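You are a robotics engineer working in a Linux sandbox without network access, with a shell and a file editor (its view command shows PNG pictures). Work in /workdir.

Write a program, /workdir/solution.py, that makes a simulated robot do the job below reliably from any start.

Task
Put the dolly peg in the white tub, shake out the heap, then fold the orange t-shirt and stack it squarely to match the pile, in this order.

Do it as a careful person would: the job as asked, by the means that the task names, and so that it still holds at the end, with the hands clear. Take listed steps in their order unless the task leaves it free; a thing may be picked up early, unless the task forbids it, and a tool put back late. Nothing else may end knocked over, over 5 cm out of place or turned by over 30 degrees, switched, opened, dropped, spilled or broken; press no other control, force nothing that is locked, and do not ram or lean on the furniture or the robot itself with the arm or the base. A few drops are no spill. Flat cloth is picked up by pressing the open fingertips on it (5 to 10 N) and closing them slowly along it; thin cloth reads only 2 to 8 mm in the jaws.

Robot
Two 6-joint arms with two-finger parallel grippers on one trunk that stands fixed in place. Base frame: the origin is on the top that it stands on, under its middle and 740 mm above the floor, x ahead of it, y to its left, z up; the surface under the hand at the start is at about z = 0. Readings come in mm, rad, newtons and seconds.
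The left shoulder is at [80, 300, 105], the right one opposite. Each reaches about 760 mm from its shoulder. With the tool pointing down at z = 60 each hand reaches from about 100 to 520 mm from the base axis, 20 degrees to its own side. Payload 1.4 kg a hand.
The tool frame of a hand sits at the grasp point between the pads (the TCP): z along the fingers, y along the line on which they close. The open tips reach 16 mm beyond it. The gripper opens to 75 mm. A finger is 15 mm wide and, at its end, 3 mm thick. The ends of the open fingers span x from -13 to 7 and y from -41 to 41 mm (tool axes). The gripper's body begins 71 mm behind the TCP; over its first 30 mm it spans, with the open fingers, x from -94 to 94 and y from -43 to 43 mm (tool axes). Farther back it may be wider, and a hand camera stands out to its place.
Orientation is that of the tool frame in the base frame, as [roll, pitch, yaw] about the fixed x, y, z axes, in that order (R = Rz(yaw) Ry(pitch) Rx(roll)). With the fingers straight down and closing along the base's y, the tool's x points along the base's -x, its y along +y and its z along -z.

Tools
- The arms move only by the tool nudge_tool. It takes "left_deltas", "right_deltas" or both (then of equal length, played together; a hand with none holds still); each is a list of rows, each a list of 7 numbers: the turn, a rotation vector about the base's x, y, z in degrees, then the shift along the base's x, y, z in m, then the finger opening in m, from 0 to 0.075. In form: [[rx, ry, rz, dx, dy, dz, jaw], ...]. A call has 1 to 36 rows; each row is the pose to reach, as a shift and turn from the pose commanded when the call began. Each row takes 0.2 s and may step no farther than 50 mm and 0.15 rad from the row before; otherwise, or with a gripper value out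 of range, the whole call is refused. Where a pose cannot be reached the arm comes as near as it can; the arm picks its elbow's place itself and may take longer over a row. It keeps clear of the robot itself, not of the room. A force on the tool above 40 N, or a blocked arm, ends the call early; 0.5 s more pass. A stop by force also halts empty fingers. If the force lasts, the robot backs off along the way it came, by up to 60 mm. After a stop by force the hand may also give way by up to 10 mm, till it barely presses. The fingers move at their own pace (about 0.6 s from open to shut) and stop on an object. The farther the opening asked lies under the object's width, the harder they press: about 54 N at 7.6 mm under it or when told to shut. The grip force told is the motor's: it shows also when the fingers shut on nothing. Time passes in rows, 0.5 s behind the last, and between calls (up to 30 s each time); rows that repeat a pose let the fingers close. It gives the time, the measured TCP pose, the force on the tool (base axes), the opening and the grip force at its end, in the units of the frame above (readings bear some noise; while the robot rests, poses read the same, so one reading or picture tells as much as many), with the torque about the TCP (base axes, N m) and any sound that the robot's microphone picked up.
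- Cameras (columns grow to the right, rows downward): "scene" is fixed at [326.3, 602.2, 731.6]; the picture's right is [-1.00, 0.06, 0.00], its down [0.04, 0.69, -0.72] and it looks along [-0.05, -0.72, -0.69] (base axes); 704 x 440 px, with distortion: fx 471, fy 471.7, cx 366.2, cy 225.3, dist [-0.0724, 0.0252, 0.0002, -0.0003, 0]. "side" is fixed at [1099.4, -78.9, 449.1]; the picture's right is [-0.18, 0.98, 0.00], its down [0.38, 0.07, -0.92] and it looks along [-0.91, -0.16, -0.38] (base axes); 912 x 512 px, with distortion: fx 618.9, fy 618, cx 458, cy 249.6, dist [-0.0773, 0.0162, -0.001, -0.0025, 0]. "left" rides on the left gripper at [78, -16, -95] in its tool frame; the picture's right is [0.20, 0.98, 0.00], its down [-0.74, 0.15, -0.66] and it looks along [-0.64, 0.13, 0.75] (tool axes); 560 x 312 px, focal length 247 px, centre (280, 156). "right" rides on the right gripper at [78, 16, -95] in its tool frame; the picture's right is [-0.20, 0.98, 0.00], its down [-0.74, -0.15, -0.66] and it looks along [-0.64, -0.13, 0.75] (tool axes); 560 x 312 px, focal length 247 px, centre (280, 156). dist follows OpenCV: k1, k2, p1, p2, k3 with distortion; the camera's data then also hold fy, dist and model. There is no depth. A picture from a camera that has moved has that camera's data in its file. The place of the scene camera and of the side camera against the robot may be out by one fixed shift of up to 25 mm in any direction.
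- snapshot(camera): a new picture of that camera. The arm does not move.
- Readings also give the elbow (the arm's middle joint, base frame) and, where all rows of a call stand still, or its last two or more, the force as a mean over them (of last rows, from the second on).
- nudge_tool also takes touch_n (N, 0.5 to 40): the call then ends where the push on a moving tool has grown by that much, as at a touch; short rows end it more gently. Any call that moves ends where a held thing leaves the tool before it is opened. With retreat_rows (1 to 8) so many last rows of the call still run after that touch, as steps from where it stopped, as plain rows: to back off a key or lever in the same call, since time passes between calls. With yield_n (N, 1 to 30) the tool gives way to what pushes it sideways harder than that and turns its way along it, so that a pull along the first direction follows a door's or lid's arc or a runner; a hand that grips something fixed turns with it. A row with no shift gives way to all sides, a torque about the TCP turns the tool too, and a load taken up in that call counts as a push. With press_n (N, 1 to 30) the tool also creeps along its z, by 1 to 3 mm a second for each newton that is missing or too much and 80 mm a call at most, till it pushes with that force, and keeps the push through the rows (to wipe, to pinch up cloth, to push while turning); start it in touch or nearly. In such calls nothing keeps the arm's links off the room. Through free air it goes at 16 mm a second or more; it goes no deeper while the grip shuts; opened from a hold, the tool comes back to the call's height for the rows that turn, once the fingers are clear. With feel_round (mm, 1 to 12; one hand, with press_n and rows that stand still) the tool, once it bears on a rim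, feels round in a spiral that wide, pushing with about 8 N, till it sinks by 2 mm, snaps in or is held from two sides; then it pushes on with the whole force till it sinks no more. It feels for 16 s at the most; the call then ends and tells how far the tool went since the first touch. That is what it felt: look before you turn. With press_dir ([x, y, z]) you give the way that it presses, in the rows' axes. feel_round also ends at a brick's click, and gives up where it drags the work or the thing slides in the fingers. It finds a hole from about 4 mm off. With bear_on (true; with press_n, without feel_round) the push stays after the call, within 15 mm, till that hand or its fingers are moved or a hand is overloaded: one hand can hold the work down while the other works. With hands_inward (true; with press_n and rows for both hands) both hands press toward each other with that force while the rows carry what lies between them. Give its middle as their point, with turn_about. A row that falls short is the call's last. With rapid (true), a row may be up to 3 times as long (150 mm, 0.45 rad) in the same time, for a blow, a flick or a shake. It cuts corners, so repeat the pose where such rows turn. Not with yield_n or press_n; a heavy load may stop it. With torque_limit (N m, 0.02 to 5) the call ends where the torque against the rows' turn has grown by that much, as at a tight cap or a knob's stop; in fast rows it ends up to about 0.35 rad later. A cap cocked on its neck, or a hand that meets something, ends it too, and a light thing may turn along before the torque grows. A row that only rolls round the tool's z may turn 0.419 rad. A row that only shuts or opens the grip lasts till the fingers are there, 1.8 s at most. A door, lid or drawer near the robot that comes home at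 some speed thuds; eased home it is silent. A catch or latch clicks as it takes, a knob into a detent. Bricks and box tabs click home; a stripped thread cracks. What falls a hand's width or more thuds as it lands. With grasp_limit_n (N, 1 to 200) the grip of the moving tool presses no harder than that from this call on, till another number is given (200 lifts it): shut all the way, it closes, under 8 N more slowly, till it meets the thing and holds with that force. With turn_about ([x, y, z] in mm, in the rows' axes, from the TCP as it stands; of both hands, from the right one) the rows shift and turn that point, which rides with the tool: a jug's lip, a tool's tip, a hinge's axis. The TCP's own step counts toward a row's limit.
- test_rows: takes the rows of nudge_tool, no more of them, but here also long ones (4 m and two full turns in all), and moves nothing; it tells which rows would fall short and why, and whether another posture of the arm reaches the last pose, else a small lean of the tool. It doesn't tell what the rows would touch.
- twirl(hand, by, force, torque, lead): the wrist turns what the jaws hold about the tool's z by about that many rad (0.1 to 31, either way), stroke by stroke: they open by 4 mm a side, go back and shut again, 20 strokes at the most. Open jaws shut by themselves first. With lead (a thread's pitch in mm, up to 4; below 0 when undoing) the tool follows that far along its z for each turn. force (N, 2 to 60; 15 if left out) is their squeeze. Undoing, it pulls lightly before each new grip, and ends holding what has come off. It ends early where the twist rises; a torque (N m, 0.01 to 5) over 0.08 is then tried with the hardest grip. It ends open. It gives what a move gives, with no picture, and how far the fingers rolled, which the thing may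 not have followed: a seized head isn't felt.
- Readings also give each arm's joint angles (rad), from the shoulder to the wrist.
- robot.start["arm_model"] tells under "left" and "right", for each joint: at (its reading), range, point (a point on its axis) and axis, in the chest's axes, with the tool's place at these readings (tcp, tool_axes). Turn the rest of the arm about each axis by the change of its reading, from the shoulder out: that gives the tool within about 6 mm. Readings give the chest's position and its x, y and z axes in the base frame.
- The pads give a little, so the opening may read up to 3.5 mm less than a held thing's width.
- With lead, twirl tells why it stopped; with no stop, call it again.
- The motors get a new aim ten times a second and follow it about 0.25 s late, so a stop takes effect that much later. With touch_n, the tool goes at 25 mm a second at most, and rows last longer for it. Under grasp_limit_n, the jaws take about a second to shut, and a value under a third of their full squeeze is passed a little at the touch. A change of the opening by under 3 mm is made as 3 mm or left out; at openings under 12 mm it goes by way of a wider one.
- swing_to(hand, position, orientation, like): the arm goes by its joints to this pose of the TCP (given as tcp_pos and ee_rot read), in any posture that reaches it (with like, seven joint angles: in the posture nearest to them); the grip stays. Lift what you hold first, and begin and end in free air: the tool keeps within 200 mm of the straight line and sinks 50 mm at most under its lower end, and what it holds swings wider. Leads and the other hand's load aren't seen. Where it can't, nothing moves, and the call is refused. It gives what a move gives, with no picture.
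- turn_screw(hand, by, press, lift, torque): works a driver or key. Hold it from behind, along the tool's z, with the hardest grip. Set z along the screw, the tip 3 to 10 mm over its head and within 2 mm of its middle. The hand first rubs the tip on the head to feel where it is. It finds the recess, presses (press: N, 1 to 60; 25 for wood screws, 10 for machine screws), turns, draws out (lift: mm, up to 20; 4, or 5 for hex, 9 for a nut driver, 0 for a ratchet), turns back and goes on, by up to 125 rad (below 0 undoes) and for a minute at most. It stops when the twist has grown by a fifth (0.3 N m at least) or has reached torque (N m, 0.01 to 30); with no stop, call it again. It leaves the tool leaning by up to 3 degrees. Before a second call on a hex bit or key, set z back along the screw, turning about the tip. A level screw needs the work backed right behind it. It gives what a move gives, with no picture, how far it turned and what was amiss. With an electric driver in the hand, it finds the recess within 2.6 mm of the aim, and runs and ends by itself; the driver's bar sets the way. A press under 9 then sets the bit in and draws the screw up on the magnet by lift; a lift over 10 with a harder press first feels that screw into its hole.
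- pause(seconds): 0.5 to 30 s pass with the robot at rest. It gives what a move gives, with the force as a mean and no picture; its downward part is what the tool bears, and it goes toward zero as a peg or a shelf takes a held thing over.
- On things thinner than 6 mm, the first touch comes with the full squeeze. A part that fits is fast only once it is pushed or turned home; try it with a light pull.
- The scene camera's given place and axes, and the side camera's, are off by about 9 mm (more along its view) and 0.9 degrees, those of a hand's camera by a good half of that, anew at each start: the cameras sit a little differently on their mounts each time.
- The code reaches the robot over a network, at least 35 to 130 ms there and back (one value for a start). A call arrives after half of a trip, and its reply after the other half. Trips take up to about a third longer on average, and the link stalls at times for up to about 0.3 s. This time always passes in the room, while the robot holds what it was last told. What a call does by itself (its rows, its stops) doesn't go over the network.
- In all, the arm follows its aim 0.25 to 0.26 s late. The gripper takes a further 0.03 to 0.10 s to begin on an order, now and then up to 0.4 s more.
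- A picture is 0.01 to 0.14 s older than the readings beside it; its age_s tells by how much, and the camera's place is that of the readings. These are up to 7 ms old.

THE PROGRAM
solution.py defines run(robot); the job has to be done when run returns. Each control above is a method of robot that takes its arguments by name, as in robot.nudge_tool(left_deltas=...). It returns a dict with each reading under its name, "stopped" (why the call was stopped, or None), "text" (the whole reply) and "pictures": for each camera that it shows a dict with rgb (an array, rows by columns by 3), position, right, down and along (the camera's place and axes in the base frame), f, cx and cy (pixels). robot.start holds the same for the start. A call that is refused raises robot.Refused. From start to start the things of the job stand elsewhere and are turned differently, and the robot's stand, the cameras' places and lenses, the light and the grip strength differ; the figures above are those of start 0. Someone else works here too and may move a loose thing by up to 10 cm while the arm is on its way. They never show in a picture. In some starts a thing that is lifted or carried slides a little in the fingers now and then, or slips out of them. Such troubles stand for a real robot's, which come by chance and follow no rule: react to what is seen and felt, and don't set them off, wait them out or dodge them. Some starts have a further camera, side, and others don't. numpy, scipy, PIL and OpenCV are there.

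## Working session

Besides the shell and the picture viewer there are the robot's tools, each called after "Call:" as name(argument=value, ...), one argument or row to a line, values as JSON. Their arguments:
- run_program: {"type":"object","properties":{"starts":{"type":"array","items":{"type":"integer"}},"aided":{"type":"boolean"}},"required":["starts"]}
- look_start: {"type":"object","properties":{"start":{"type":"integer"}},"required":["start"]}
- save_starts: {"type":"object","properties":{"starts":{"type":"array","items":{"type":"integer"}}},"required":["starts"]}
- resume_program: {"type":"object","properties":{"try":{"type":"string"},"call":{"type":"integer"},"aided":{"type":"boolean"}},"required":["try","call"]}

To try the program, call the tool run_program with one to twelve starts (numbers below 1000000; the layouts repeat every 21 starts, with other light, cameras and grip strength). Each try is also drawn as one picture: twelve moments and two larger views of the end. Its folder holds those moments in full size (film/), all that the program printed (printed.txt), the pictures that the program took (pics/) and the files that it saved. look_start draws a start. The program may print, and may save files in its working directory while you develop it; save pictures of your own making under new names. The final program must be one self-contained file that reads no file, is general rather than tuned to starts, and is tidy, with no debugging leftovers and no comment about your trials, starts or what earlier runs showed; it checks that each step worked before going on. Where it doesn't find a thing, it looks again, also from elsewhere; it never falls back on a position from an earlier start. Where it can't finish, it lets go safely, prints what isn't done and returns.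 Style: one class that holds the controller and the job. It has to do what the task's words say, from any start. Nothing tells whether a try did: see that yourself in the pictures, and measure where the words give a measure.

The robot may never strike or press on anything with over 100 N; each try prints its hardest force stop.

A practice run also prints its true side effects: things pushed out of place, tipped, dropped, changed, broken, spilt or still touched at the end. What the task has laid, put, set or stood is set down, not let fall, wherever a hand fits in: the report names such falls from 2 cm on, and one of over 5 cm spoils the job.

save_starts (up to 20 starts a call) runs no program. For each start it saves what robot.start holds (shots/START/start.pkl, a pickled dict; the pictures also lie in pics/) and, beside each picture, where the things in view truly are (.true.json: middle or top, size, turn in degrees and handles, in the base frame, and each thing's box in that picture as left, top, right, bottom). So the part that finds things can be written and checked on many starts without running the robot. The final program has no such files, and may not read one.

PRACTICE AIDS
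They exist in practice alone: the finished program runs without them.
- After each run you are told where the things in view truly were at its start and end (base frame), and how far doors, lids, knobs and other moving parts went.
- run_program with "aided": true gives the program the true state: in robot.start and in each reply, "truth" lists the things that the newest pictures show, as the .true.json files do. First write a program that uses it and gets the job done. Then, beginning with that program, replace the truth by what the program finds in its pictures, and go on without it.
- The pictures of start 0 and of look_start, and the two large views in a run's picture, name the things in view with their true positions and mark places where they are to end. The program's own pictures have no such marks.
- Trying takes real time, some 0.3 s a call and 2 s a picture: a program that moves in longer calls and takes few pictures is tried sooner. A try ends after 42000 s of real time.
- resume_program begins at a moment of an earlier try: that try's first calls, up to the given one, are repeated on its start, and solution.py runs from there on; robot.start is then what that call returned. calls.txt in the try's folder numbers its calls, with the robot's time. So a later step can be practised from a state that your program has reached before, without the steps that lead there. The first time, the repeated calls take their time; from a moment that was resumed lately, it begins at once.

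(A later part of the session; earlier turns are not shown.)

```bash
cd /workdir; cat src/60_unfold.py src/70_fold.py
```

```text
    # ---- Shaking out and spreading ----

    def tip_spot(self, hand, tip, centre):
        out = (tip - centre) / np.linalg.norm(tip - centre)
        return self.spot(tip, out, -16 * out, self.closing(hand, tip, out[::-1] * [-1, 1]))

    def take_tips(self, left, right):
        self.pinch({'left': self.tip_spot('left', left, right), 'right': self.tip_spot('right', right, left)}, 40.0)

    def take_heap(self, outline, anew):
        """Takes the cloth by its two farthest tips or, anew, by one of them and the tip that stands out between.

        Where they lie close, one is first drawn away.
        """
        hull = cv2.convexHull(outline)[:, 0].astype(float)
        apart = np.linalg.norm(hull[:, None] - hull, axis=-1)
        tips = hull[list(np.unravel_index(apart.argmax(), apart.shape))]
        if anew:
            apex = hull[abs((hull - tips[0]) @ self.unit(self.heading(tips[1] - tips[0]) + PI / 2)).argmax()]
            tips = [apex, max(tips, key=lambda p: np.linalg.norm(p - apex))]
        left, right = sorted(tips, key=lambda p: -p[1] - 0.3 * p[0])
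        if np.linalg.norm(left - right) > 350 or anew:
            return self.take_tips(left, right)
        self.move({'right': PARK}, step=90)
        self.pinch({'left': self.tip_spot('left', left, right)}, 40.0)
        toward = np.array([480.0, 160.0]) - right
        left = right + 390 * toward / np.linalg.norm(toward)
        self.carry(self.course([{'left': np.append(left, 50)}]))
        self.move({'right': SURVEY[1]['right']}, step=90, hold=3)
        outline = self.cloth([self.view('right')])
        right = outline[np.linalg.norm(outline - left, axis=1).argmax()]
        self.pinch({'right': self.tip_spot('right', right, left)}, 40.0)

    def hang(self, height, span):
        """Holds the cloth up, draws it taut from a span between the hands and shakes it; gives their distance."""
        left, right = (self.fingertips(h) for h in HANDS)
        first, turn = np.linalg.norm((left - right)[:2]), self.wrap(self.heading(left - right) - PI / 2)
        way, axes = [], []
        if max(left[2], right[2]) < 100:
            way, axes = [{h: self.fingertips(h) + 100 * UP for h in HANDS}], [self.axes()]
        for part in np.linspace(0, 1, 2 + int(abs(turn) / 0.5))[1:]:
            x, y, z, wide = (1 - part) * np.r_[(left + right)[:2] / 2, 150, first] + part * np.array([330, MIDDLE, height, span])
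            way.append(self.pair(x, z, wide, y, (1 - part) * turn))
            axes.append(self.facing(0.3, (1 - part) * turn))
        self.carry(self.course(way, axes), step=70)
        span = self.stretch()
        self.shake()
        return span

    def unwind(self, upper, span):
        """Shakes the cloth as it hangs from one hand, so that what is wound round its held edge falls open."""
        lower = HANDS[upper == 'left']
        below = np.array([350, 30 + SIDE[lower] * 0.28 * span, 490 - 0.75 * span])
        ways = self.course([{upper: np.array([x, 30 + SIDE[upper] * 0.17 * span, z]), lower: below}
                            for x, z in ((385, 490), (315, 400))], self.facing(0.3))
        self.carry({h: way[0] for h, way in ways.items()}, step=70)
        self.carry({h: [low, low, high, high] * 2 for h, (high, low) in ways.items()}, step=140)

    def shake_out(self):
        """Shakes the held cloth and lays it down, drawing it toward the robot."""
        span = self.hang(425, np.linalg.norm(self.place('left') - self.place('right')))
        for hand in HANDS:
            self.unwind(hand, span)
        self.carry(self.course([self.pair(330, 425, span - 10)], self.facing(0.3)), step=70)
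        self.shake()
        way = ((530, 320), (510, 250), (390, 120), (265, 20), (215, 5))
        self.carry(self.course([self.pair(x, z, span, 15) for x, z in way], self.facing(0.3)))
        self.release()

    def find_hem(self, outline):
        """The corners of the hem where it lies flat (left, right, as seen from the neck), or None."""
        points = outline.astype(float)
        corners = [int(np.linalg.norm(points - c, axis=1).argmin()) for c in cv2.approxPolyDP(outline, 5, True)[:, 0]]
        best, least = None, 1.0
        for first in corners:
            ring = np.roll(points, -first, 0) - points[first]
            for last in (np.array(corners) - first) % len(points):
                width = np.linalg.norm(ring[last])
                if not (270 < width < 345 and 45 < last < len(ring) - 90):
                    continue
                along = ring[last] / width
                inward = np.array([along[1], -along[0]])
                sides = np.array([ring[-45], ring[last + 45] - ring[last]])
                sides /= np.linalg.norm(sides, axis=1)[:, None]
                fault = (abs(ring[:last] @ inward).max() / 28) ** 2 + ((1 - sides @ inward) / 0.3).sum()
                if fault < least:
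                    best, least = (points[first], points[first] + ring[last]), fault
        return best

    @staticmethod
    def corners(outline, out):
        """The corners (left, right, looking outward) of the end of an outline to which out leads."""
        left = out[::-1] * [-1, 1]
        return [outline[(outline @ (out + side * left)).argmax()].astype(float) for side in (1, -1)]

    def face_up(self, views, outline):
        """Whether the star on the shirt's front shows."""
        inside = cv2.fillPoly(np.zeros(GRID, np.uint8), [np.int32((outline - ORIGIN) / CELL)], 1)
        inside = cv2.distanceTransform(inside, cv2.DIST_L2, 3) * CELL > 30
        stars = [inside & (self.chart([view], ['pale'], 5.0) > 0.5) for view in views]
        return max(star.sum() for star in stars) * CELL ** 2 > 700

    def take_corners(self, corners, opening, inward, height=0.0):
        """Takes two corners (left, right, looking outward), with the hands leaning toward each other.

        The grasps lie inward from their edge and from the sides.
        """
        left = (corners[0] - corners[1]) / np.linalg.norm(corners[0] - corners[1])
        out, sides = left[::-1] * [1, -1], [(corners[0], left), (corners[1], -left)]
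        lean = 0.25 if np.linalg.norm(corners[0] - corners[1]) > 240 else 0.5
        self.pinch({hand: self.spot(tip, side + out, -inward[0] * out - inward[1] * side, self.tool(self.heading(side), lean))
                    for hand, (tip, side) in zip(HANDS, sides if left @ [0.6, 1] > 0 else sides[::-1])}, opening, height)

    def spread(self, sideways):
        """Shakes the shirt by its hem and lays it down, drawing it toward the robot or to the right; gives that way.

        Taken up again from the side, the shirt has changed hands and so comes to lie on its other face.
        """
        span = self.hang(455, 250.0)
        if sideways:
            way = ((360, 50, 445, 0.5), (375, 60, 430, 1.0), (380, 85, 390, 1.45), (375, 115, 290, 1.5),
                   (360, 100, 200, 1.5), (350, 20, 105, 1.5), (345, -40, 30, 1.5), (345, -65, 8, 1.5))
        else:
            way = ((510, 95, 455, 0), (615, 95, 425, 0), (600, 95, 370, 0), (470, 85, 245, 0), (330, 70, 115, 0),
                   (220, 58, 30, 0), (172, MIDDLE, 8, 0))
        self.carry(self.course([self.pair(x, z, span, y, turn) for x, y, z, turn in way],
                               [self.facing(0.3, turn) for *_, turn in way]))
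        self.release()
        return self.unit(PI + way[-1][3])

    def put_down(self):
        """After a mishap: lays out across the table what a hand still holds, and lets go."""
        held = [h for h in HANDS if self.jaw[h] == 0 and self.width(h) > 0.4]
        try:
            if len(held) == 1 and self.aim(held[0])[0][2] > 100:
                hand, other = held[0], HANDS[held[0] == 'left']
                self.move({other: PARK}, step=90)
                way = [{hand: np.array([370, MIDDLE + SIDE[hand] * y, z])}
                       for y, z in ((-70, 380), (-70, 250), (110, 80), (200, 8))]
                self.move(self.course(way, self.facing(0.3)), step=45)
            elif held:
                self.move(self.course([{h: np.append(self.fingertips(h)[:2], 8) for h in held}]), step=45)
            self.release()
        except Mishap:
            self.set_jaws(dict.fromkeys(HANDS, 45.0))

    def lies_flat(self, outline):
        shirt = self.measure(outline)
        return 280 < shirt['width'] < 340 and shirt['length'] > 385 and cv2.contourArea(outline) > 118000

    def flatten(self):
        """Shakes the shirt out and spreads it until it lies flat on its face with the neck far; gives its outline."""
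        drawn, shakes, spreads = None, 0, 0
        for _ in range(14):
            try:
                views = self.survey()
                outline = self.cloth(views)
                neck_far = drawn is not None and drawn[0] < -0.7
                face_up = neck_far and self.face_up(views, outline)
                if neck_far and not face_up and self.lies_flat(outline):
                    return outline
                hem = self.find_hem(outline) if drawn is None else self.corners(outline, drawn)
                if shakes and spreads < 5 and hem and 240 < np.linalg.norm(hem[0] - hem[1]) < 350:
                    spreads, self.depth = spreads + 1, 3.0 * (spreads % 3)
                    self.take_corners(hem, 36.0, (19, 14))
                    drawn = None
                    drawn = self.spread(face_up)
                else:
                    drawn, spreads = None, 0
                    self.take_heap(outline, shakes % 2)
                    self.shake_out()
                    shakes += 1
            except Mishap:
                self.put_down()
        raise RuntimeError('the shirt did not come to lie flat')

    # ---- Folding ----

    def measure(self, outline):
        """The frame of a shirt that lies with its neck far: the hem's middle, the axes (left, ahead), the outline in them."""
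        points, turn = outline.astype(float), 0.0
        for _ in range(3):
            axes = np.array([self.unit(turn + PI / 2), self.unit(turn)])
            u, v = axes @ points.T
            collar = np.mean([points[(v + 0.15 * side * u).argmax()] for side in (1, -1)], 0)
            band = (v > v.min() + 60) & (v < v.min() + 160)
            middle = (u[band].min() + u[band].max()) / 2
            sides = [np.median(u[band & side]) for side in (u > middle, u < middle)]
            turn = self.heading(collar - np.array([np.mean(sides), v.min() + 110]) @ axes)
        hem = np.median(v[(v < v.min() + 60) & (abs(u - middle) < 70)])
        return {'origin': np.array([np.mean(sides), hem]) @ axes, 'axes': axes,
                'width': sides[0] - sides[1], 'length': collar @ axes[1] - hem}

    def turn_over(self, ends, swings):
        """Carries the held edge in an arc to its ends, tipping each tool back toward the fold by an angle."""
        starts, waypoints, axes = {h: self.fingertips(h)[:2] for h in ends}, [], []
        for part in np.linspace(0, 1, 7)[2:]:
            waypoints.append({})
            axes.append({})
            for hand, end in ends.items():
                way = end - starts[hand]
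                z = 0.35 * np.linalg.norm(way) * np.sin(PI * part) + 14 * part
                waypoints[-1][hand] = np.append(starts[hand] + way * (1 - np.cos(PI * part)) / 2, z)
                axes[-1][hand] = self.leaning(self.aim(hand)[1], -swings[hand] * part * way / np.linalg.norm(way))
        self.carry(self.course(waypoints, axes), step=30, hold=1)

    def fold_side(self, outline, shirt, far):
        """Folds one side over the back: its own hand takes the sleeve, the other one the edge near the hem."""
        near = HANDS[far == 'left']
        out, ahead = shirt['axes'] * [[SIDE[far]], [1]]
        u, v = np.array([out, ahead]) @ (outline - shirt['origin']).T
        sleeve, seam = (shirt['origin'] + u[i] * out + v[i] * ahead
                        for i in (np.where(v > 250, u + 0.5 * v, 0).argmax(), np.where(abs(v - 80) < 4, u, 0).argmax()))
        spots = {far: self.spot(sleeve, out + 0.5 * ahead, -22 * out - 15 * ahead, self.closing(far, sleeve, out)),
                 near: self.spot(seam, out, -17 * out, self.tool(self.heading(-out), 0.5))}
        self.pinch(spots, 30.0)
        ends = {}
        for hand, taken, line in ((far, 15, 94), (near, 7, 86)):
            held = spots[hand]['tip'] + spots[hand]['offset'] - taken * out
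            ends[hand] = held - (2 * ((held - shirt['origin']) @ out - line) - 8) * out
        self.turn_over(ends, {far: 0.7, near: 0.0})
        for _ in range(2):
            u, v = np.array([out, ahead]) @ (self.rim(self.view(far), 18.0) - shirt['origin']).T
            edge = u[(abs(v - shirt['length'] + 90) < 40) & (u > 50) & (u < 170)]
            if len(edge) < 10 or np.percentile(edge, 70) < 100:
                break
            self.carry(self.shifted({far: np.append(-min(2 * (np.percentile(edge, 70) - 94), 60) * out, 0)}), step=20)
        self.release(25.0, dict.fromkeys(HANDS, -35 * out))

    def fold_hem(self, outline, length):
        """Folds the hem's end of the strip up over the back, leaving a length to the collar."""
        ahead = self.unit(self.wrap(2 * self.box(outline)['along']) / 2)
        self.take_corners(self.corners(outline, -ahead), 32.0, (22, 18))
        line, ends = (outline @ ahead).max() - length, {}
        for hand in HANDS:
            held = self.fingertips(hand)[:2] + 16 * ahead
            ends[hand] = held + (2 * (line - held @ ahead) - 10) * ahead
        self.turn_over(ends, dict.fromkeys(HANDS, 0.0))
        self.release(25.0, dict.fromkeys(HANDS, 35 * ahead))

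    def take_fold(self, outline, out, height=0.0):
        """Takes the folded shirt by the corners of its fold; gives the distance of the hands."""
        self.take_corners(self.corners(outline, out), 46.0, (15, 22), height)
        return np.linalg.norm(self.fingertips('left') - self.fingertips('right'))

    def draw_near(self, outline):
        """Slides the folded shirt toward the robot, which makes room for the pile."""
        span = self.take_fold(outline, self.unit(PI))
        self.carry(self.course([self.pair(x, z, span, y) for x, y, z in ((260, 25, 22), (165, 10, 18), (140, 10, 10))],
                               self.facing(0.5)), step=30)
        self.release(40.0, dict.fromkeys(HANDS, np.array([-15.0, 0])))

    def lay_on(self, pile, span):
        """Lifts the held fold until the shirt hangs, and draws it over the pile's collar end to its far edge."""
        turn = self.wrap(pile['along'] - PI)
        edge = pile['centre'] + pile['length'] / 2 * self.unit(pile['along'])
        x, y = np.mean([self.fingertips(h)[:2] for h in HANDS], 0)
        way = [self.pair(0.6 * x + 130, 130, span, y), self.pair(0.3 * x + 220, 270, span, y)]
        axes = [self.facing(0.55)] * 2
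        last = pile['length'] - 14
        for along, z, lean in ((-70, 238, 0), (0, 238, 0), (75, 205, 0), (140, 145, 0), (last - 25, 88, -0.2), (last, 62, -0.4)):
            x, y = edge + along * self.unit(turn)
            way.append(self.pair(x, z, span, y, turn))
            axes.append({h: self.leaning(a, lean * self.unit(turn)) for h, a in self.facing(0.55, turn).items()})
        self.carry(self.course(way, axes), step=25, hold=1)
        self.settle(HANDS)
        self.release(35.0, {h: 25 * self.unit(turn) + 15 * self.unit(turn + SIDE[h] * PI / 2) for h in HANDS})
```

```bash
cd /workdir; cat src/80_pile.py src/90_job.py; cat solution.py; cat dev/base.py
```

```text
    # ---- The pile ----

    def find_pile(self, views, known=None):
        """The pile, with the heading of its collar: near to that of a known one, else away from the star on its top."""
        known = known or {'colours': ['blue'], 'height': PILE, 'along': None}
        collar = known['along']
        for outline in self.outlines(self.chart(views, known['colours'], known['height'] - 8), 15000):
            pile = self.box(outline)
            if 200 < pile['length'] < 280 and 165 < pile['width'] < 240:
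                inside = cv2.fillConvexPoly(np.zeros(GRID, np.uint8), np.int32((cv2.convexHull(outline) - ORIGIN) / CELL), 1)
                star = np.argwhere((self.chart(views, ['white'], PILE) > 0.5) & (cv2.erode(inside, np.ones((15, 15))) > 0))
                if collar is None and len(star) > 50:
                    collar = self.heading(pile['centre'] - ORIGIN - CELL * star.mean(0)[::-1])
                if collar is not None:
                    return {**known, **pile, 'along': collar + self.wrap(4 * (pile['along'] - collar)) / 4}
        return None

    def astray(self, thing, centre, along):
        """Roughly how far the edges of a thing lie from those at a pose."""
        return np.hypot(np.linalg.norm(thing['centre'] - centre), 120 * self.wrap(thing['along'] - along))

    def plan_stroke(self, pile, centre, along, pushed):
        """The first of a few straight strokes that take the pile to a pose: hand, start, end, the fingers' heading.

        A stroke drags on the top or pushes on a side; the pile follows the fingertip like a trailer.
        Points in the plane are complex numbers here.
        """
        rng, half = np.random.default_rng(0), np.array([pile['length'], pile['width']]) / 2
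        ring = np.exp(2j * PI * np.arange(24) / 24)
        ring = half[0] * np.clip(1.42 * ring.real, -1, 1) + 1j * half[1] * np.clip(1.42 * ring.imag, -1, 1)
        far = self.astray(pile, centre, along)
        longest, weights = min(22, 5 + far / 4), (0.15, 0.2, 0.25, 0.3, 1.0) if far > 150 else (0.5, 0.5, 1.0)
        hands = HANDS if pushed else HANDS[1:]
        bases = np.array([[BASE_X + 1j * SIDE[h] * BASE_Y] for h in hands])

        def crowded(points, room):
            return np.maximum(room - self.headroom(np.stack([points.real, points.imag, 0 * points.real], -1), 0), 0)

        def rate(plans):
            middle, turn, cost, strokes = complex(*pile['centre']), np.full(len(plans), pile['along']), 0, []
            for (a, b, c, d), weight in zip(plans.transpose(1, 2, 0), weights):
                collar = np.exp(1j * turn)
                if pushed:
                    a, b = np.array([a, b]) / np.maximum(abs(a), abs(b))
                    inward = -collar * np.where(abs(a) > abs(b), a, 1j * b)
                    grip = a * (half[0] - 28) + 1j * b * (half[1] - 28) - 28 * inward / collar
                    step, tip = 0.45 * longest * (1 + d) * inward * np.exp(0.2j * c), middle + grip * collar
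                    start, finger = tip - 28 * inward, inward * np.exp(1j * np.angle((tip - bases) / inward).clip(-1, 1))
                    cost += crowded(start[:, None], 40)
                else:
                    grip, step = a * (half[0] - 42) + 1j * b * (half[1] - 36), longest * (c + 1j * d)
                    start = tip = middle + grip * collar
                    finger = (tip - bases) / abs(tip - bases)
                    cost += 3 * np.maximum(abs(a), abs(b)) ** 4 + 4 * np.maximum((step / finger[0]).real, 0)
                reach = np.max([abs(p - 130 * finger - bases) + 130 for p in (start, tip + 5 * step)], 0)
                strokes.append((reach, start, tip + 5 * step, np.angle(finger)))
                over = reach.min(0) - REACH
                cost += 20 * (len(strokes) == 1) * np.maximum(3 - abs(step), 0)
                cost += 5 * np.maximum(over, 0) + np.maximum(over + 50, 0) * (0.2 * (not pushed) + abs(step) / 60) + 0.1 * abs(step)
                for _ in range(5):
                    arm = grip * np.exp(1j * turn)
                    swing = (arm.conj() * step).imag / (GYRATION ** 2 + abs(arm) ** 2)
                    middle, turn = middle + step - 1j * swing * arm, turn + swing
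                    cost += 3 * crowded(middle[:, None] + np.exp(1j * turn)[:, None] * ring, 28)
                cost += weight * np.hypot(abs(middle - complex(*centre)), 120 * self.wrap(turn - along))
            return cost, strokes[0]

        best = rng.uniform(-1, 1, (1000, len(weights), 4))
        for spread in 0.5 * 0.92 ** np.arange(36):
            plans = np.r_[best, best[rng.integers(len(best), size=400)] + rng.normal(0, spread, (400, *best[0].shape))].clip(-1, 1)
            cost, first = rate(plans)
            best = plans[np.argsort(cost)[:20]]
        reach, start, end, headings = (part[..., cost.argmin()] for part in first)
        return hands[reach.argmin()], *(np.array([p.real, p.imag]) for p in (start, end)), headings[reach.argmin()]

    def load(self, hand, q, force):
        """How far the joints' command must lie beyond a posture for the tool to push with a force."""
        point, axes = self.forward(hand, q + np.r_[np.zeros((1, 6)), 1e-3 * np.eye(6)])
        tips = point + TIP * axes[..., 2]
        return (tips[1:] - tips[0]) / 1e-3 @ force / STIFFNESS

    def stroke(self, pile, hand, start, end, heading, pushed):
        """Draws shut fingertips along, just above the table or pressed on the pile's top, where they hold only if steep."""
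        def posture(point, z):
            return self.posture(hand, np.append(point, z), axes, ahead=TIP)

        ahead, axes = (end - start) / np.linalg.norm(end - start), self.euler('ZYZ', heading, PI / 2 + 1.1, -1.9 * SIDE[hand])
        height, lift, press = (0.0, 7.0, 0.0) if pushed else (pile['height'], -1.0, PRESS)
        if pushed:
            self.blocks['pile'] = pile
            axes = self.forward(hand, posture(start + 28 * ahead, lift))[1]
            del self.blocks['pile']
        self.move({HANDS[hand == 'left']: PARK}, step=90)
        self.move({hand: [posture(start, z) for z in (150, height + 40)]}, {hand: 0.0}, step=90, hold=1)
        self.touch_down({hand: posture(start, height + 16)}, 22.0)
        point, turned = self.forward(hand, self.joints(hand))
        height = point[2] + TIP * turned[2, 2] + lift
        way = [posture(p, height) for p in np.linspace(start, end, 2 + int(np.linalg.norm(end - start) / 50))]
        loaded = [q + self.load(hand, q, np.append(PULL * ahead, -press)) for q in way]
        self.move({hand: [way[0] + self.load(hand, way[0], -press * UP), *loaded]}, step=14, hold=1)
        back = end - 20 * pushed * ahead
        self.move({hand: [way[-1], posture(back, height + 40), posture(back, 150)]}, step=45)
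        if hand == 'left':
            self.move({hand: PARK}, step=90)

    def look_at_pile(self, pile):
        return self.search('pile', lambda views: self.find_pile(views, pile), pile['centre'])

    def move_pile(self, pile, centre, along, within, pushed):
        """Brings the pile to a pose, stroke by stroke; gives it as it is seen there."""
        del self.blocks['pile']
        for _ in range(14):
            if self.astray(pile, centre, along) < within:
                break
            try:
                self.stroke(pile, *self.plan_stroke(pile, centre, along, pushed), pushed)
            except Mishap:
                self.rise(HANDS)
            pile = self.look_at_pile(pile)
        self.blocks['pile'] = pile
        return pile

    # ---- The job ----

    def attempt(self, step, *arguments):
        """Does a step on the shirt's outline; after a mishap, lets go, looks anew and grasps a little deeper."""
        for depth in (0.0, 7.0, 12.0):
            self.depth = depth
            try:
                return step(self.cloth(self.survey()), *arguments)
            except Mishap:
                self.put_down()
        raise Mishap('the shirt keeps escaping the fingers')

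    def fold(self, outline, pile):
        """Folds the flat shirt to the pile's size and draws it near."""
        shirt = self.measure(outline)
        for hand in HANDS[::-1]:
            self.attempt(self.fold_side, shirt, hand)
        self.attempt(self.fold_hem, pile['length'])
        self.attempt(self.draw_near)

    def stack(self, home):
        """Brings the pile within reach of both hands, lays the folded shirt on it and pushes it back."""
        self.blocks['shirt'] = {**self.box(self.cloth(self.survey())), 'height': 15.0}
        pile = self.move_pile(home, np.array([495.0, 15.0]), PI - 0.15, 25, False)
        del self.blocks['shirt']
        self.lay_on(pile, self.attempt(self.take_fold, self.unit(PI)))
        self.survey()
        pile = self.look_at_pile({**pile, 'colours': ['blue', 'orange'], 'height': PILE + 14})
        self.move_pile(pile, home['centre'], home['along'], 28, True)
import sys,traceback; sys.path.insert(0,'/workdir/dev')
from base import *
class D(Dev):
    def lay_on(s,p,span):
        s.log('LAY',I(p['centre']),round(np.degrees(p['along'])),round(span)); s.snap('side'); Job.lay_on(s,p,span); s.tell('laid')
    def survey(s):
        v=Job.survey(s); s.log('LOOK',s.n,sys._getframe(1).f_code.co_name); return v
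    def measure(s,o):
        m=Job.measure(s,o); s.log('MEASURE',I(m['origin']),m['axes'][1],I([m['width'],m['length'],cv2.contourArea(o)])); return m
def run(robot):
    j=D(robot)
    try:
        j.calibrate(); j.put_peg_in_tub(); home=j.look_at_pile(j.search('pile',j.find_pile,V(700,-200))); j.blocks['pile']=home; j.log('HOME',I(home['centre']),round(np.degrees(home['along'])),I([home['length'],home['width']]))
        j.fold(j.flatten(),home)
        j.stack(home); j.tell('end')
    except Exception as e: print(j.n,repr(e)); j.log(traceback.format_exc()); j.snap('scene','side')
    j.store()
"""development wrapper: builds Job from src/, logs, stores state for resuming"""
import sys,glob,os,time,pickle,copy
sys.path.insert(0,'/workdir/dev')
SRC=''.join(open(f).read() for f in sorted(glob.glob('/workdir/src/*.py')))
exec(compile(SRC,'job','exec'))
np.set_printoptions(precision=2,suppress=True,linewidth=200)
def I(v): return '('+','.join(str(int(round(float(a)))) for a in v)+')'
def V(*a): return np.array(a,float)
def startno(): return int(os.getcwd().split('start')[-1].split('_')[0])
def P(f): return pickle.load(open(f,'rb'))
class Tap:
    """counts and logs the robot's calls"""
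    def __init__(s,robot,job): s.r=robot; s.job=job; s.start=robot.start; s.Refused=robot.Refused
    def __getattr__(s,name):
        def call(**kw):
            j=s.job; r=getattr(s.r,name)(**kw); j.n+=1; j.truth=r.get('truth') or j.truth
            if name!='nudge_tool': j.store()
            if name=='snapshot':
                c=kw['camera']; pic=dict(r['pictures'][c]); cv2.imwrite(f'p{j.n:03d}_{c}.png',pic['rgb'][...,::-1])
                pic.update(balance=j.balance.get(c),arms=[j.balls(h,j.joints(h)) for h in HANDS],cam=c,truth=r.get('truth'),error=copy.deepcopy(j.error),reading={h:j.reading(h) for h in HANDS},jaw={h:j.width(h) for h in HANDS}); pickle.dump(pic,open(f'p{j.n:03d}_{c}.pkl','wb'))
            elif name!='nudge_tool': j.log(f'[{j.n}] {name}',r['text'][:200].replace('\n',' '))
            return r
        return call
class Dev(Job):
    SKIP=('robot','state','out','t0','hist','truth')
    def __init__(s,robot,resume=None):
        s.n=0; s.truth=robot.start.get('truth'); s.t0=time.time(); s.out=open('log.txt','w',buffering=1); s.hist={}; s.fresh=False
        Job.__init__(s,Tap(robot,s))
        if resume:
            s.__dict__.update(P(f'/workdir/runs/{resume[0]}/st{resume[1]:03d}.pkl'))
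            s.n=resume[1]
    def store(s):
        d={k:v for k,v in s.__dict__.items() if k not in s.SKIP and k!='SKIP'}; pickle.dump(d,open(f'st{s.n:03d}.pkl','wb'))
    def log(s,*a): print(*a,file=s.out)
    def send(s,commands,jaws,**o):
        try: Job.send(s,commands,jaws,**o)
        finally: s.note(commands); s.store()
    def note(s,commands):
        r=s.state; f=sys._getframe(2); names=[]
        while f and len(names)<2:
            if f.f_code.co_name not in('move','<dictcomp>','run','g','carry'): names.append(f.f_code.co_name)
            if f.f_code.co_name=='run': break
            f=f.f_back
        txt=f"[{s.n}] {'<'.join(names)} t={r['time_s']:.0f}/{time.time()-s.t0:.0f} {r['stopped'] or ''}"
        for h in commands: txt+=f" |{h[0]} {I(s.place(h))} e{I(s.place(h)-s.aim(h)[0])} F{I(r[h+'_contact_force'])} w={r[h+'_grip_width']}"
        s.log(txt)
        for l in r['text'].split('\n'):
            if not l.startswith(('left_','right_','time_s','chest','left joints','right joints')): s.log('     >',l)
        with open('dyn.pkl','ab') as o: pickle.dump((s.n,{h:(s.command[h],s.reading(h),r[h+'_contact_force'],r[h+'_wrist_torque'],s.lead[h]) for h in commands}),o)
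    def refind(s,h,spot,z):
        t=spot['tip'].copy()
        try: Job.refind(s,h,spot,z)
        finally: s.log('    refind',h,I(t),I(spot['tip']-t))
    def tell(s,what=''):
        T={}
        for c in ('scene','side'):
            s.snap(c); T.update({t['name']:t for t in s.truth or []})
        s.log('TRUE',what,*[f"{n.split()[1]} {I(t['centre'][:2])} {t['yaw']:.0f}" for n,t in T.items() if n.startswith('folded')],*[f"orange {' '.join(map(I,t['corners']))} neck {I(t['neck'])}" for n,t in T.items() if n.startswith('orange')])
    def stroke(s,p,h,a,b,hd,pushed):
        s.log('STROKE',h,'pile',I(p['centre']),round(np.degrees(p['along'])),I([p['length'],p['width']]),'at',I(a),'by',I(b-a),'heading',round(np.degrees(hd)))
        try: Job.stroke(s,p,h,a,b,hd,pushed)
        finally: s.tell()
    def put_down(s): s.log('MISHAP',sys.exc_info()[1]); print(s.n,sys.exc_info()[1]); Job.put_down(s)
    def watch(s,*names):
        for name in names:
            def g(*a,name=name,f=getattr(s,name),**k):
                try: return f(*a,**k)
                finally: s.log('    after',name); s.snap('scene'); s.shirt()
            setattr(s,name,g); s.SKIP=s.SKIP+(name,)
    def snap(s,*cams):
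        for c in cams:
            try: s.robot.snapshot(camera=c)
            except s.robot.Refused: pass
    def shirt(s):
        for t in (s.truth or []):
            if t['name'].startswith('orange'): s.log('    own',*map(I,t['own_corners']),'neck',I(t['neck']),'open',t['lies_open'],'top',t['top_z'],'box',*map(I,t['corners'])); return t
def offline(run,call=None):
    j=Job.__new__(Job); f=sorted(glob.glob(f'/workdir/runs/{run}/st*.pkl'))[-1] if call is None else f'/workdir/runs/{run}/st{call:03d}.pkl'
    j.__dict__.update(P(f)); j.log=print; return j
def asview(f):
    p=P(f); h=p['cam']; return {'hand':h,'rgb':cv2.GaussianBlur(p['rgb'].astype(np.float32),(0,0),0.7)*np.float32(p.get('balance',1)),'reading':p['reading'][h],'shut':p['jaw'][h]<1,'truth':p['truth'],'arms':p.get('arms',[])}
def variant():
    """takes the next entry of /workdir/queue.txt"""
    import fcntl
    with open('/workdir/queue.txt','r+') as f:
        fcntl.flock(f,fcntl.LOCK_EX); l=f.read().strip().split('\n'); f.seek(0); f.truncate(); f.write('\n'.join(l[1:])+'\n')
    print(l[0]); return eval('dict('+l[0]+')')
```

```bash
cd /workdir; cat src/40_peg.py; cat dev/sv.py dev/st.sh dev/last.sh dev/ed.py dev/dry.py; ls runs | tail -30; nproc; diff /tmp/src_ctx6/70_fold.py src/70_fold.py
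```

```text
    # ---- The peg and the tub ----

    def find_peg(self, views):
        for outline in self.outlines(self.chart(views, ['wood'], 9.0)):
            peg = self.box(outline)
            if 70 < peg['length'] < 150 and peg['width'] < 38:
                return peg
        return None

    def find_tub(self, views):
        white = cv2.morphologyEx(np.nan_to_num(self.chart(views, ['white'], 24.0)), cv2.MORPH_OPEN, np.ones((3, 3)))
        for outline in self.outlines(white, 3000):
            tub = self.box(outline)
            if 120 < tub['length'] < 190 and 85 < tub['width'] < 145 and cv2.contourArea(cv2.convexHull(outline)) > 11000:
                self.blocks['tub'] = {**tub, 'height': 45.0}
                return tub
        return None

    def search(self, name, find, spot=None, height=330.0):
        """Looks for a thing with the right hand: above the spot where it was last seen, then over the table."""
        spots = [] if spot is None else [spot]
        for spot in spots + [(x, y) for x in (500, 700, 300) for y in (-260, -60)]:
            self.rise(['right'])
            views = []
            for pixel in ((160, 110), (400, 110)):
                self.move({'right': self.overlook('right', spot, height, pixel)}, step=90, hold=3)
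                views.append(self.view('right'))
            thing = find(views)
            if thing is not None:
                return thing
        raise RuntimeError(f'the {name} was not found')

    def across(self, thing, height):
        """The right hand's posture at a height over a long thing, to close across it."""
        outward = self.heading(thing['centre'] - [BASE_X, -BASE_Y])
        heading = thing['along'] + PI * (np.cos(thing['along'] - outward) > 0.25)
        return self.posture('right', np.append(thing['centre'], height), self.tool(heading))

    def take_peg(self, peg):
        """Closes the right hand on the peg; gives the tool's height at the grasp, or None."""
        self.move({'right': self.across(peg, 150.0)}, {'right': 75.0}, step=90)
        for _ in range(4):
            self.move({'right': self.across(peg, 100.0)}, hold=2)
            seen = self.find_peg([self.view('right')])
            if seen is None or np.linalg.norm(seen['centre'] - peg['centre']) > 120:
                return None
            moved, peg = np.linalg.norm(seen['centre'] - peg['centre']), seen
            if moved < 12:
                break
        self.move({'right': self.across(peg, 70.0)}, {'right': 36.0}, rows=2, hold=1)
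        self.settle(['right'])
        self.touch_down({'right': self.across(peg, TIP + 14)}, 22.0)
        self.move(self.shifted({'right': (self.place('right')[2] + 2 - self.aim('right')[0][2]) * UP}))
        self.send({'right': [self.command['right']] * 3}, {'right': [0.0] * 3}, grasp_limit_n=25)
        height = self.place('right')[2]
        self.rise(['right'], 110.0)
        return height if 8 < self.width('right') < 24 else None

    def put_peg_in_tub(self):
        tub = self.search('tub', self.find_tub)
        peg = None
        for _ in range(5):
            peg = self.search('peg', self.find_peg, None if peg is None else peg['centre'])
            if np.linalg.norm(peg['centre'] - tub['centre']) < 45:
                return tub
            height = self.take_peg(peg)
            if height is not None:
                tub = self.search('tub', self.find_tub, tub['centre'])
                self.move({'right': self.across(tub, 150.0)}, step=60)
                self.move({'right': self.across(tub, 95.0)})
                self.settle(['right'])
                if self.width('right') > 8:
                    self.touch_down({'right': self.across(tub, height + 18)}, 18.0)
                    self.set_jaws({'right': 30.0})
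                    peg = tub
            self.rise(['right'])
            self.send({'right': [self.command['right']]}, {'right': [0.0]}, grasp_limit_n=200)
            tub = self.search('tub', self.find_tub, tub['centre'])
        raise RuntimeError('the peg did not get into the tub')
"""sv.py run:call ... : fused survey (4 views ending at or before call) with outline"""
import sys; sys.path.insert(0,'/workdir/dev')
from show import *
def views(run,call=999,n=6):
    fs=[f for f in sorted(glob.glob(f'/workdir/runs/{run}/p*.pkl')) if int(f.split('/')[-1][1:4])<=call and f.endswith(('left.pkl','right.pkl'))]
    return [asview(f) for f in fs[-n:]]
def fused(j,vs,z=5):
    r,c=np.indices(GRID); x,y=ORIGIN[0]+CELL*c,ORIGIN[1]+CELL*r; tot=np.zeros(GRID+(3,)); W=np.zeros(GRID)
    for v in vs:
        e=j.eye(v)[0]; im=j.from_above(v,np.where(j.hidden(v)[...,None],np.nan,v['rgb']),z); w=np.isfinite(im[...,0])/((x-e[0])**2+(y-e[1])**2+e[2]**2)**6*1e30
        tot+=np.nan_to_num(im)*w[...,None]; W+=w
    return tot/np.maximum(W,1e-30)[...,None]
if __name__=='__main__':
    ims=[]; k=float(os.environ.get('S',1)); X=eval(os.environ.get('X','(60,720)')); Y=eval(os.environ.get('Y','(-340,400)'))
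    for a in sys.argv[1:]:
        run,call,n=(a.split(':')+['',''])[:3]; j=offline(run); vs=views(run,int(call or 999),int(n or 6))
        try: o=j.cloth(vs); hem=j.find_hem(o) or []
        except RuntimeError: o=np.zeros((1,2)); hem=[]
        ims.append(disp(fused(j,vs),X,Y,k,vs[-1]['truth'],hem,[o] if os.environ.get('O') else []))
    montage(ims,'/workdir/view/a.png',min(len(ims),max(1,1650//ims[0].shape[1])),None,sys.argv[1:])
#!/bin/bash
# st.sh run stage starts...: montage of the surveys of a stage (flatten/attempt/stack)
r=$1; s=$2; shift 2; a=""
for k in "$@"; do for n in $(awk -v s="$s" '/^LOOK/ && $3 ~ s {print $2}' /workdir/runs/${r}_start$k/log.txt | sed -n "${P:-p}"); do a="$a ${r}_start$k:$n"; done; done
python3 /workdir/dev/sv.py $a
#!/bin/bash
# last.sh [first call]: logs of the newest batch
cd /workdir; date +%T; n=$(ls runs | tail -1 | cut -c1-3)
for r in runs/${RUN:-$n}_*${K}; do echo "== $r"; awk -v a=${1:-0} '/^\[[0-9]+\]/{n=substr($1,2)+0} n>=a' $r/log.txt | grep -E -e "${G:-.}" | cut -c1-${W:-170}; tail -n 6 $r/printed.txt | cut -c1-200; done
def sub(f,a,b):
    f=f if f.startswith(('/','dev','sol')) else '/workdir/src/'+[g for g in sorted(__import__('os').listdir('/workdir/src')) if g.startswith(f)][0]
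    s=open(f).read(); assert s.count(a)==1,(f,s.count(a),a); open(f,'w').write(s.replace(a,b))
def method(f,name,text):
    """replaces (or appends) a method"""
    import re,os
    f='/workdir/src/'+[g for g in sorted(os.listdir('/workdir/src')) if g.startswith(f)][0]
    s=open(f).read(); m=re.search(r'(    @staticmethod\n)?    def '+name+r'\(.*?(?=\n    (def |@|# -)|\Z)',s,re.S)
    text=text.strip('\n')+'\n' if text else ''
    s=s[:m.start()]+text+s[m.end()+(0 if text else 1):] if m else s+'\n'+text
    open(f,'w').write(s)
"""dry.py start run call: mock with refind switched off; reports arm gaps"""
import sys; sys.path.insert(0,'/workdir/dev')
from mock import *
import base
base.Dev.refind=lambda s,h,p,z:None
base.Dev.stretch=lambda s:(lambda d:290 if d<300 else 490)(s.place('left')[1]-s.place('right')[1])
note=base.Dev.note
import numpy as np
def pathgap(s,c):
    n=len(next(iter(c.values()))); return min(s.gap(*[s.balls(h,np.array(c[h][i])+s.error[h][:6] if h in c else s.goal[h]) for h in HANDS]) for i in range(n)), min(s.headroom(s.balls(h,np.array(c[h])+s.error[h][:6])[:,1:13],RADII[1:13]).min() for h in c), min((lambda b:s.gap(b[:,:13],b[:,-3:],PADDED,RADII[-3:]).min())(s.balls(h,np.array(c[h])+s.error[h][:6])) for h in c)
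def n2(s,c):
    note(s,c); s.log('      gap',I(pathgap(s,c)),*[I(100*s.aim(h)[1][:,2])+I(100*s.aim(h)[1][:,0]) for h in c])
base.Dev.note=n2
k=sys.argv[1]; d=f'/tmp/mock_start{k}'; os.makedirs(d,exist_ok=True); os.chdir(d)
m=Mock(int(k)%21,(sys.argv[2],int(sys.argv[3])) if len(sys.argv)>3 else None); runpy.run_path('/workdir/solution.py')['run'](m)
import re; print(re.sub(r' e\([^)]*\) F\([^)]*\)| w=[\d.]+| t=\S+','',open('log.txt').read().replace('\n      gap',' gap')))
029_start2
029_start21
029_start23
029_start42
029_start44
029_start63
029_start65
030_start0
030_start10
030_start2
030_start5
030_start7
030_start9
031_start0
031_start13
031_start20
031_start3
031_start5
031_start9
032_start1
033_start0
033_start1
033_start11
033_start13
033_start17
033_start2
033_start4
033_start5
033_start7
033_start9
2
16c16
<         return {'origin': np.array([np.mean(sides), hem]) @ axes, 'axes': axes, 'u': u - np.mean(sides), 'v': v - hem,
---
>         return {'origin': np.array([np.mean(sides), hem]) @ axes, 'axes': axes,
19,25c19,20
<     @staticmethod
<     def edge(shirt, side, v):
<         """How far to a side the outline lies at a distance from the hem."""
<         return (side * shirt['u'][abs(shirt['v'] - v) < 4]).max()
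< 
<     def turn_over(self, ends, swing, height=0.7):
<         """Carries the held edge in an arc to its ends, tipping the tools back toward the fold by an angle."""
---
>     def turn_over(self, ends, swings):
>         """Carries the held edge in an arc to its ends, tipping each tool back toward the fold by an angle."""
32c27
<                 z = height * np.linalg.norm(way) / 2 * np.sin(PI * part) + 14 * part
---
>                 z = 0.35 * np.linalg.norm(way) * np.sin(PI * part) + 14 * part
34c29
<                 axes[-1][hand] = self.leaning(self.aim(hand)[1], -swing * part * way / np.linalg.norm(way))
---
>                 axes[-1][hand] = self.leaning(self.aim(hand)[1], -swings[hand] * part * way / np.linalg.norm(way))
36,60c31,59
<         self.set_jaws(dict.fromkeys(ends, 25.0))
<         away = {h: np.append(ends[h] - starts[h], 0) / np.linalg.norm(ends[h] - starts[h]) for h in ends}
<         first = self.shifted({h: 25 * away[h] + 8 * UP for h in ends})
<         second = self.shifted({h: 35 * away[h] + 70 * UP for h in ends})
<         self.move({h: [first[h], second[h]] for h in ends})
< 
<     def fold_in(self, shirt, hand, u, v, line, slant=0.0):
<         """Folds the point of the outline at u, v over the back, across a line that far from the middle."""
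<         out, ahead = shirt['axes'] * [[SIDE[hand]], [1]]
<         spot = self.spot(hand, shirt['origin'] + u * out + v * ahead, out + slant * ahead, -22 * out - 30 * slant * ahead, out)
<         self.pinch({hand: spot}, 30.0)
<         held = spot['tip'] + spot['offset'] - 15 * out
<         self.turn_over({hand: held - (2 * ((held - shirt['origin']) @ out - line) - self.LOSS) * out}, self.SWING)
< 
<     def fold_sides(self, shirt):
<         for hand, other in (HANDS[::-1], HANDS):
<             self.move({other: PARK}, step=90)
<             u, v = SIDE[hand] * shirt['u'], shirt['v']
<             sleeve = np.where(v > 250, u + 0.5 * v, 0).argmax()
<             self.fold_in(shirt, hand, u[sleeve], v[sleeve], 92, 0.5)
<             self.fold_in(shirt, hand, self.edge(shirt, SIDE[hand], 60), 60, 92)
< 
<     def fold_hem(self, shirt, length):
<         """Folds the hem's end up over the back, leaving a length to the collar."""
<         (left, ahead), spots, ends = shirt['axes'], {}, {}
---
> 
>     def fold_side(self, outline, shirt, far):
>         """Folds one side over the back: its own hand takes the sleeve, the other one the edge near the hem."""
>         near = HANDS[far == 'left']
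>         out, ahead = shirt['axes'] * [[SIDE[far]], [1]]
>         u, v = np.array([out, ahead]) @ (outline - shirt['origin']).T
>         sleeve, seam = (shirt['origin'] + u[i] * out + v[i] * ahead
>                         for i in (np.where(v > 250, u + 0.5 * v, 0).argmax(), np.where(abs(v - 80) < 4, u, 0).argmax()))
>         spots = {far: self.spot(sleeve, out + 0.5 * ahead, -22 * out - 15 * ahead, self.closing(far, sleeve, out)),
>                  near: self.spot(seam, out, -17 * out, self.tool(self.heading(-out), 0.5))}
>         self.pinch(spots, 30.0)
>         ends = {}
>         for hand, taken, line in ((far, 15, 94), (near, 7, 86)):
>             held = spots[hand]['tip'] + spots[hand]['offset'] - taken * out
>             ends[hand] = held - (2 * ((held - shirt['origin']) @ out - line) - 8) * out
>         self.turn_over(ends, {far: 0.7, near: 0.0})
>         for _ in range(2):
>             u, v = np.array([out, ahead]) @ (self.rim(self.view(far), 18.0) - shirt['origin']).T
>             edge = u[(abs(v - shirt['length'] + 90) < 40) & (u > 50) & (u < 170)]
>             if len(edge) < 10 or np.percentile(edge, 70) < 100:
>                 break
>             self.carry(self.shifted({far: np.append(-min(2 * (np.percentile(edge, 70) - 94), 60) * out, 0)}), step=20)
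>         self.release(25.0, dict.fromkeys(HANDS, -35 * out))
> 
>     def fold_hem(self, outline, length):
>         """Folds the hem's end of the strip up over the back, leaving a length to the collar."""
>         ahead = self.unit(self.wrap(2 * self.box(outline)['along']) / 2)
>         self.take_corners(self.corners(outline, -ahead), 32.0, (22, 18))
>         line, ends = (outline @ ahead).max() - length, {}
62,71c61,92
<             out = SIDE[hand] * left
<             corner = (SIDE[hand] * shirt['u'] - shirt['v']).argmax()
<             tip = shirt['origin'] + shirt['u'][corner] * left + shirt['v'][corner] * ahead
<             grasp = shirt['origin'] + (self.edge(shirt, SIDE[hand], 45) - 20) * out + 32 * ahead
<             spots[hand] = self.spot(hand, tip, out - ahead, grasp - tip, ahead, -0.35 * out)
<         self.pinch(spots, 40.0)
<         for hand, spot in spots.items():
<             held = spot['tip'] + spot['offset'] + 20 * ahead
<             ends[hand] = held + (2 * (shirt['length'] - length - (held - shirt['origin']) @ ahead) - 10) * ahead
<         self.turn_over(ends, 0.0)
---
>             held = self.fingertips(hand)[:2] + 16 * ahead
>             ends[hand] = held + (2 * (line - held @ ahead) - 10) * ahead
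>         self.turn_over(ends, dict.fromkeys(HANDS, 0.0))
>         self.release(25.0, dict.fromkeys(HANDS, 35 * ahead))
> 
>     def take_fold(self, outline, out, height=0.0):
>         """Takes the folded shirt by the corners of its fold; gives the distance of the hands."""
>         self.take_corners(self.corners(outline, out), 46.0, (15, 22), height)
>         return np.linalg.norm(self.fingertips('left') - self.fingertips('right'))
> 
>     def draw_near(self, outline):
>         """Slides the folded shirt toward the robot, which makes room for the pile."""
>         span = self.take_fold(outline, self.unit(PI))
>         self.carry(self.course([self.pair(x, z, span, y) for x, y, z in ((260, 25, 22), (165, 10, 18), (140, 10, 10))],
>                                self.facing(0.5)), step=30)
>         self.release(40.0, dict.fromkeys(HANDS, np.array([-15.0, 0])))
> 
>     def lay_on(self, pile, span):
>         """Lifts the held fold until the shirt hangs, and draws it over the pile's collar end to its far edge."""
>         turn = self.wrap(pile['along'] - PI)
>         edge = pile['centre'] + pile['length'] / 2 * self.unit(pile['along'])
>         x, y = np.mean([self.fingertips(h)[:2] for h in HANDS], 0)
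>         way = [self.pair(0.6 * x + 130, 130, span, y), self.pair(0.3 * x + 220, 270, span, y)]
>         axes = [self.facing(0.55)] * 2
>         last = pile['length'] - 14
>         for along, z, lean in ((-70, 238, 0), (0, 238, 0), (75, 205, 0), (140, 145, 0), (last - 25, 88, -0.2), (last, 62, -0.4)):
>             x, y = edge + along * self.unit(turn)
>             way.append(self.pair(x, z, span, y, turn))
>             axes.append({h: self.leaning(a, lean * self.unit(turn)) for h, a in self.facing(0.55, turn).items()})
>         self.carry(self.course(way, axes), step=25, hold=1)
>         self.settle(HANDS)
>         self.release(35.0, {h: 25 * self.unit(turn) + 15 * self.unit(turn + SIDE[h] * PI / 2) for h in HANDS})
```

View /workdir/start0/pics/000_scene.png

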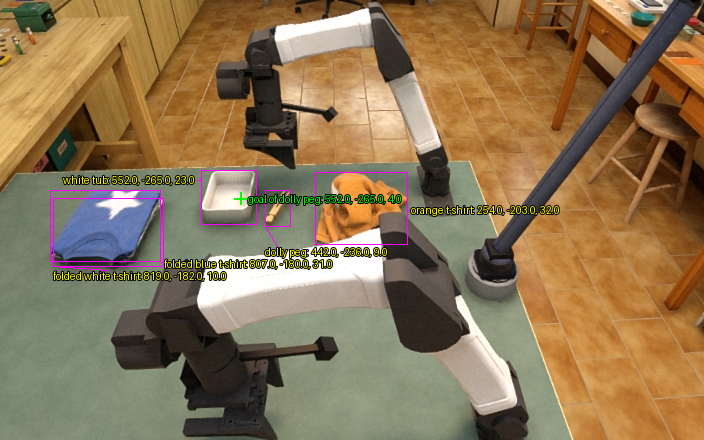

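```bash
cd /workdir; ls; ls runs | tr '\n' ' '; grep -E "LOOK|MEASURE|LAY" runs/033_start11/log.txt; P='p' S=0.75 dev/st.sh 033 attempt 11 2
```

```text
dev
pics
queue.txt
runs
shots
solution.py
src
start0
view
003_start0 004_start0 005_start0 005_start1 005_start2 005_start4 006_start0 006_start1 006_start2 006_start4 007_start2 008_start2 009_start2 010_start19 010_start2 010_start7 010_start8 011_start1 011_start19 011_start2 011_start7 012_start2 012_start3 013_start1 013_start16 013_start17 013_start3 013_start5 014_start0 014_start1 014_start17 014_start2 014_start3 014_start4 015_start0 015_start1 015_start17 015_start2 015_start3 015_start4 016_start1 017_start1 018_start1 019_start1 020_start1 021_start1 022_start1 023_start0 023_start1 023_start12 023_start2 023_start4 023_start5 024_start1 025_start0 025_start1 025_start12 025_start17 025_start2 025_start4 025_start5 025_start7 026_start0 026_start1 026_start11 026_start17 026_start2 026_start5 026_start7 026_start9 027_start0 027_start13 027_start16 027_start2 027_start20 027_start3 027_start5 027_start9 028_start0 028_start2 028_start21 028_start23 028_start30 028_start42 028_start44 028_start51 028_start63 028_start65 028_start72 028_start9 029_start0 029_start2 029_start21 029_start23 029_start42 029_start44 029_start63 029_start65 030_start0 030_start10 030_start2 030_start5 030_start7 030_start9 031_start0 031_start13 031_start20 031_start3 031_start5 031_start9 032_start1 033_start0 033_start1 033_start11 033_start13 033_start17 033_start2 033_start4 033_start5 033_start7 033_start9 LOOK 76 flatten
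LOOK 124 flatten
LOOK 150 flatten
MEASURE (161,47) [1.   0.05] (320,414,137120)
MEASURE (161,47) [1.   0.05] (320,414,137120)
LOOK 159 attempt
LOOK 183 attempt
LOOK 207 attempt
LOOK 228 attempt
LOOK 249 stack
LOOK 318 attempt
LAY (508,15) 167 99
LOOK 343 stack
```

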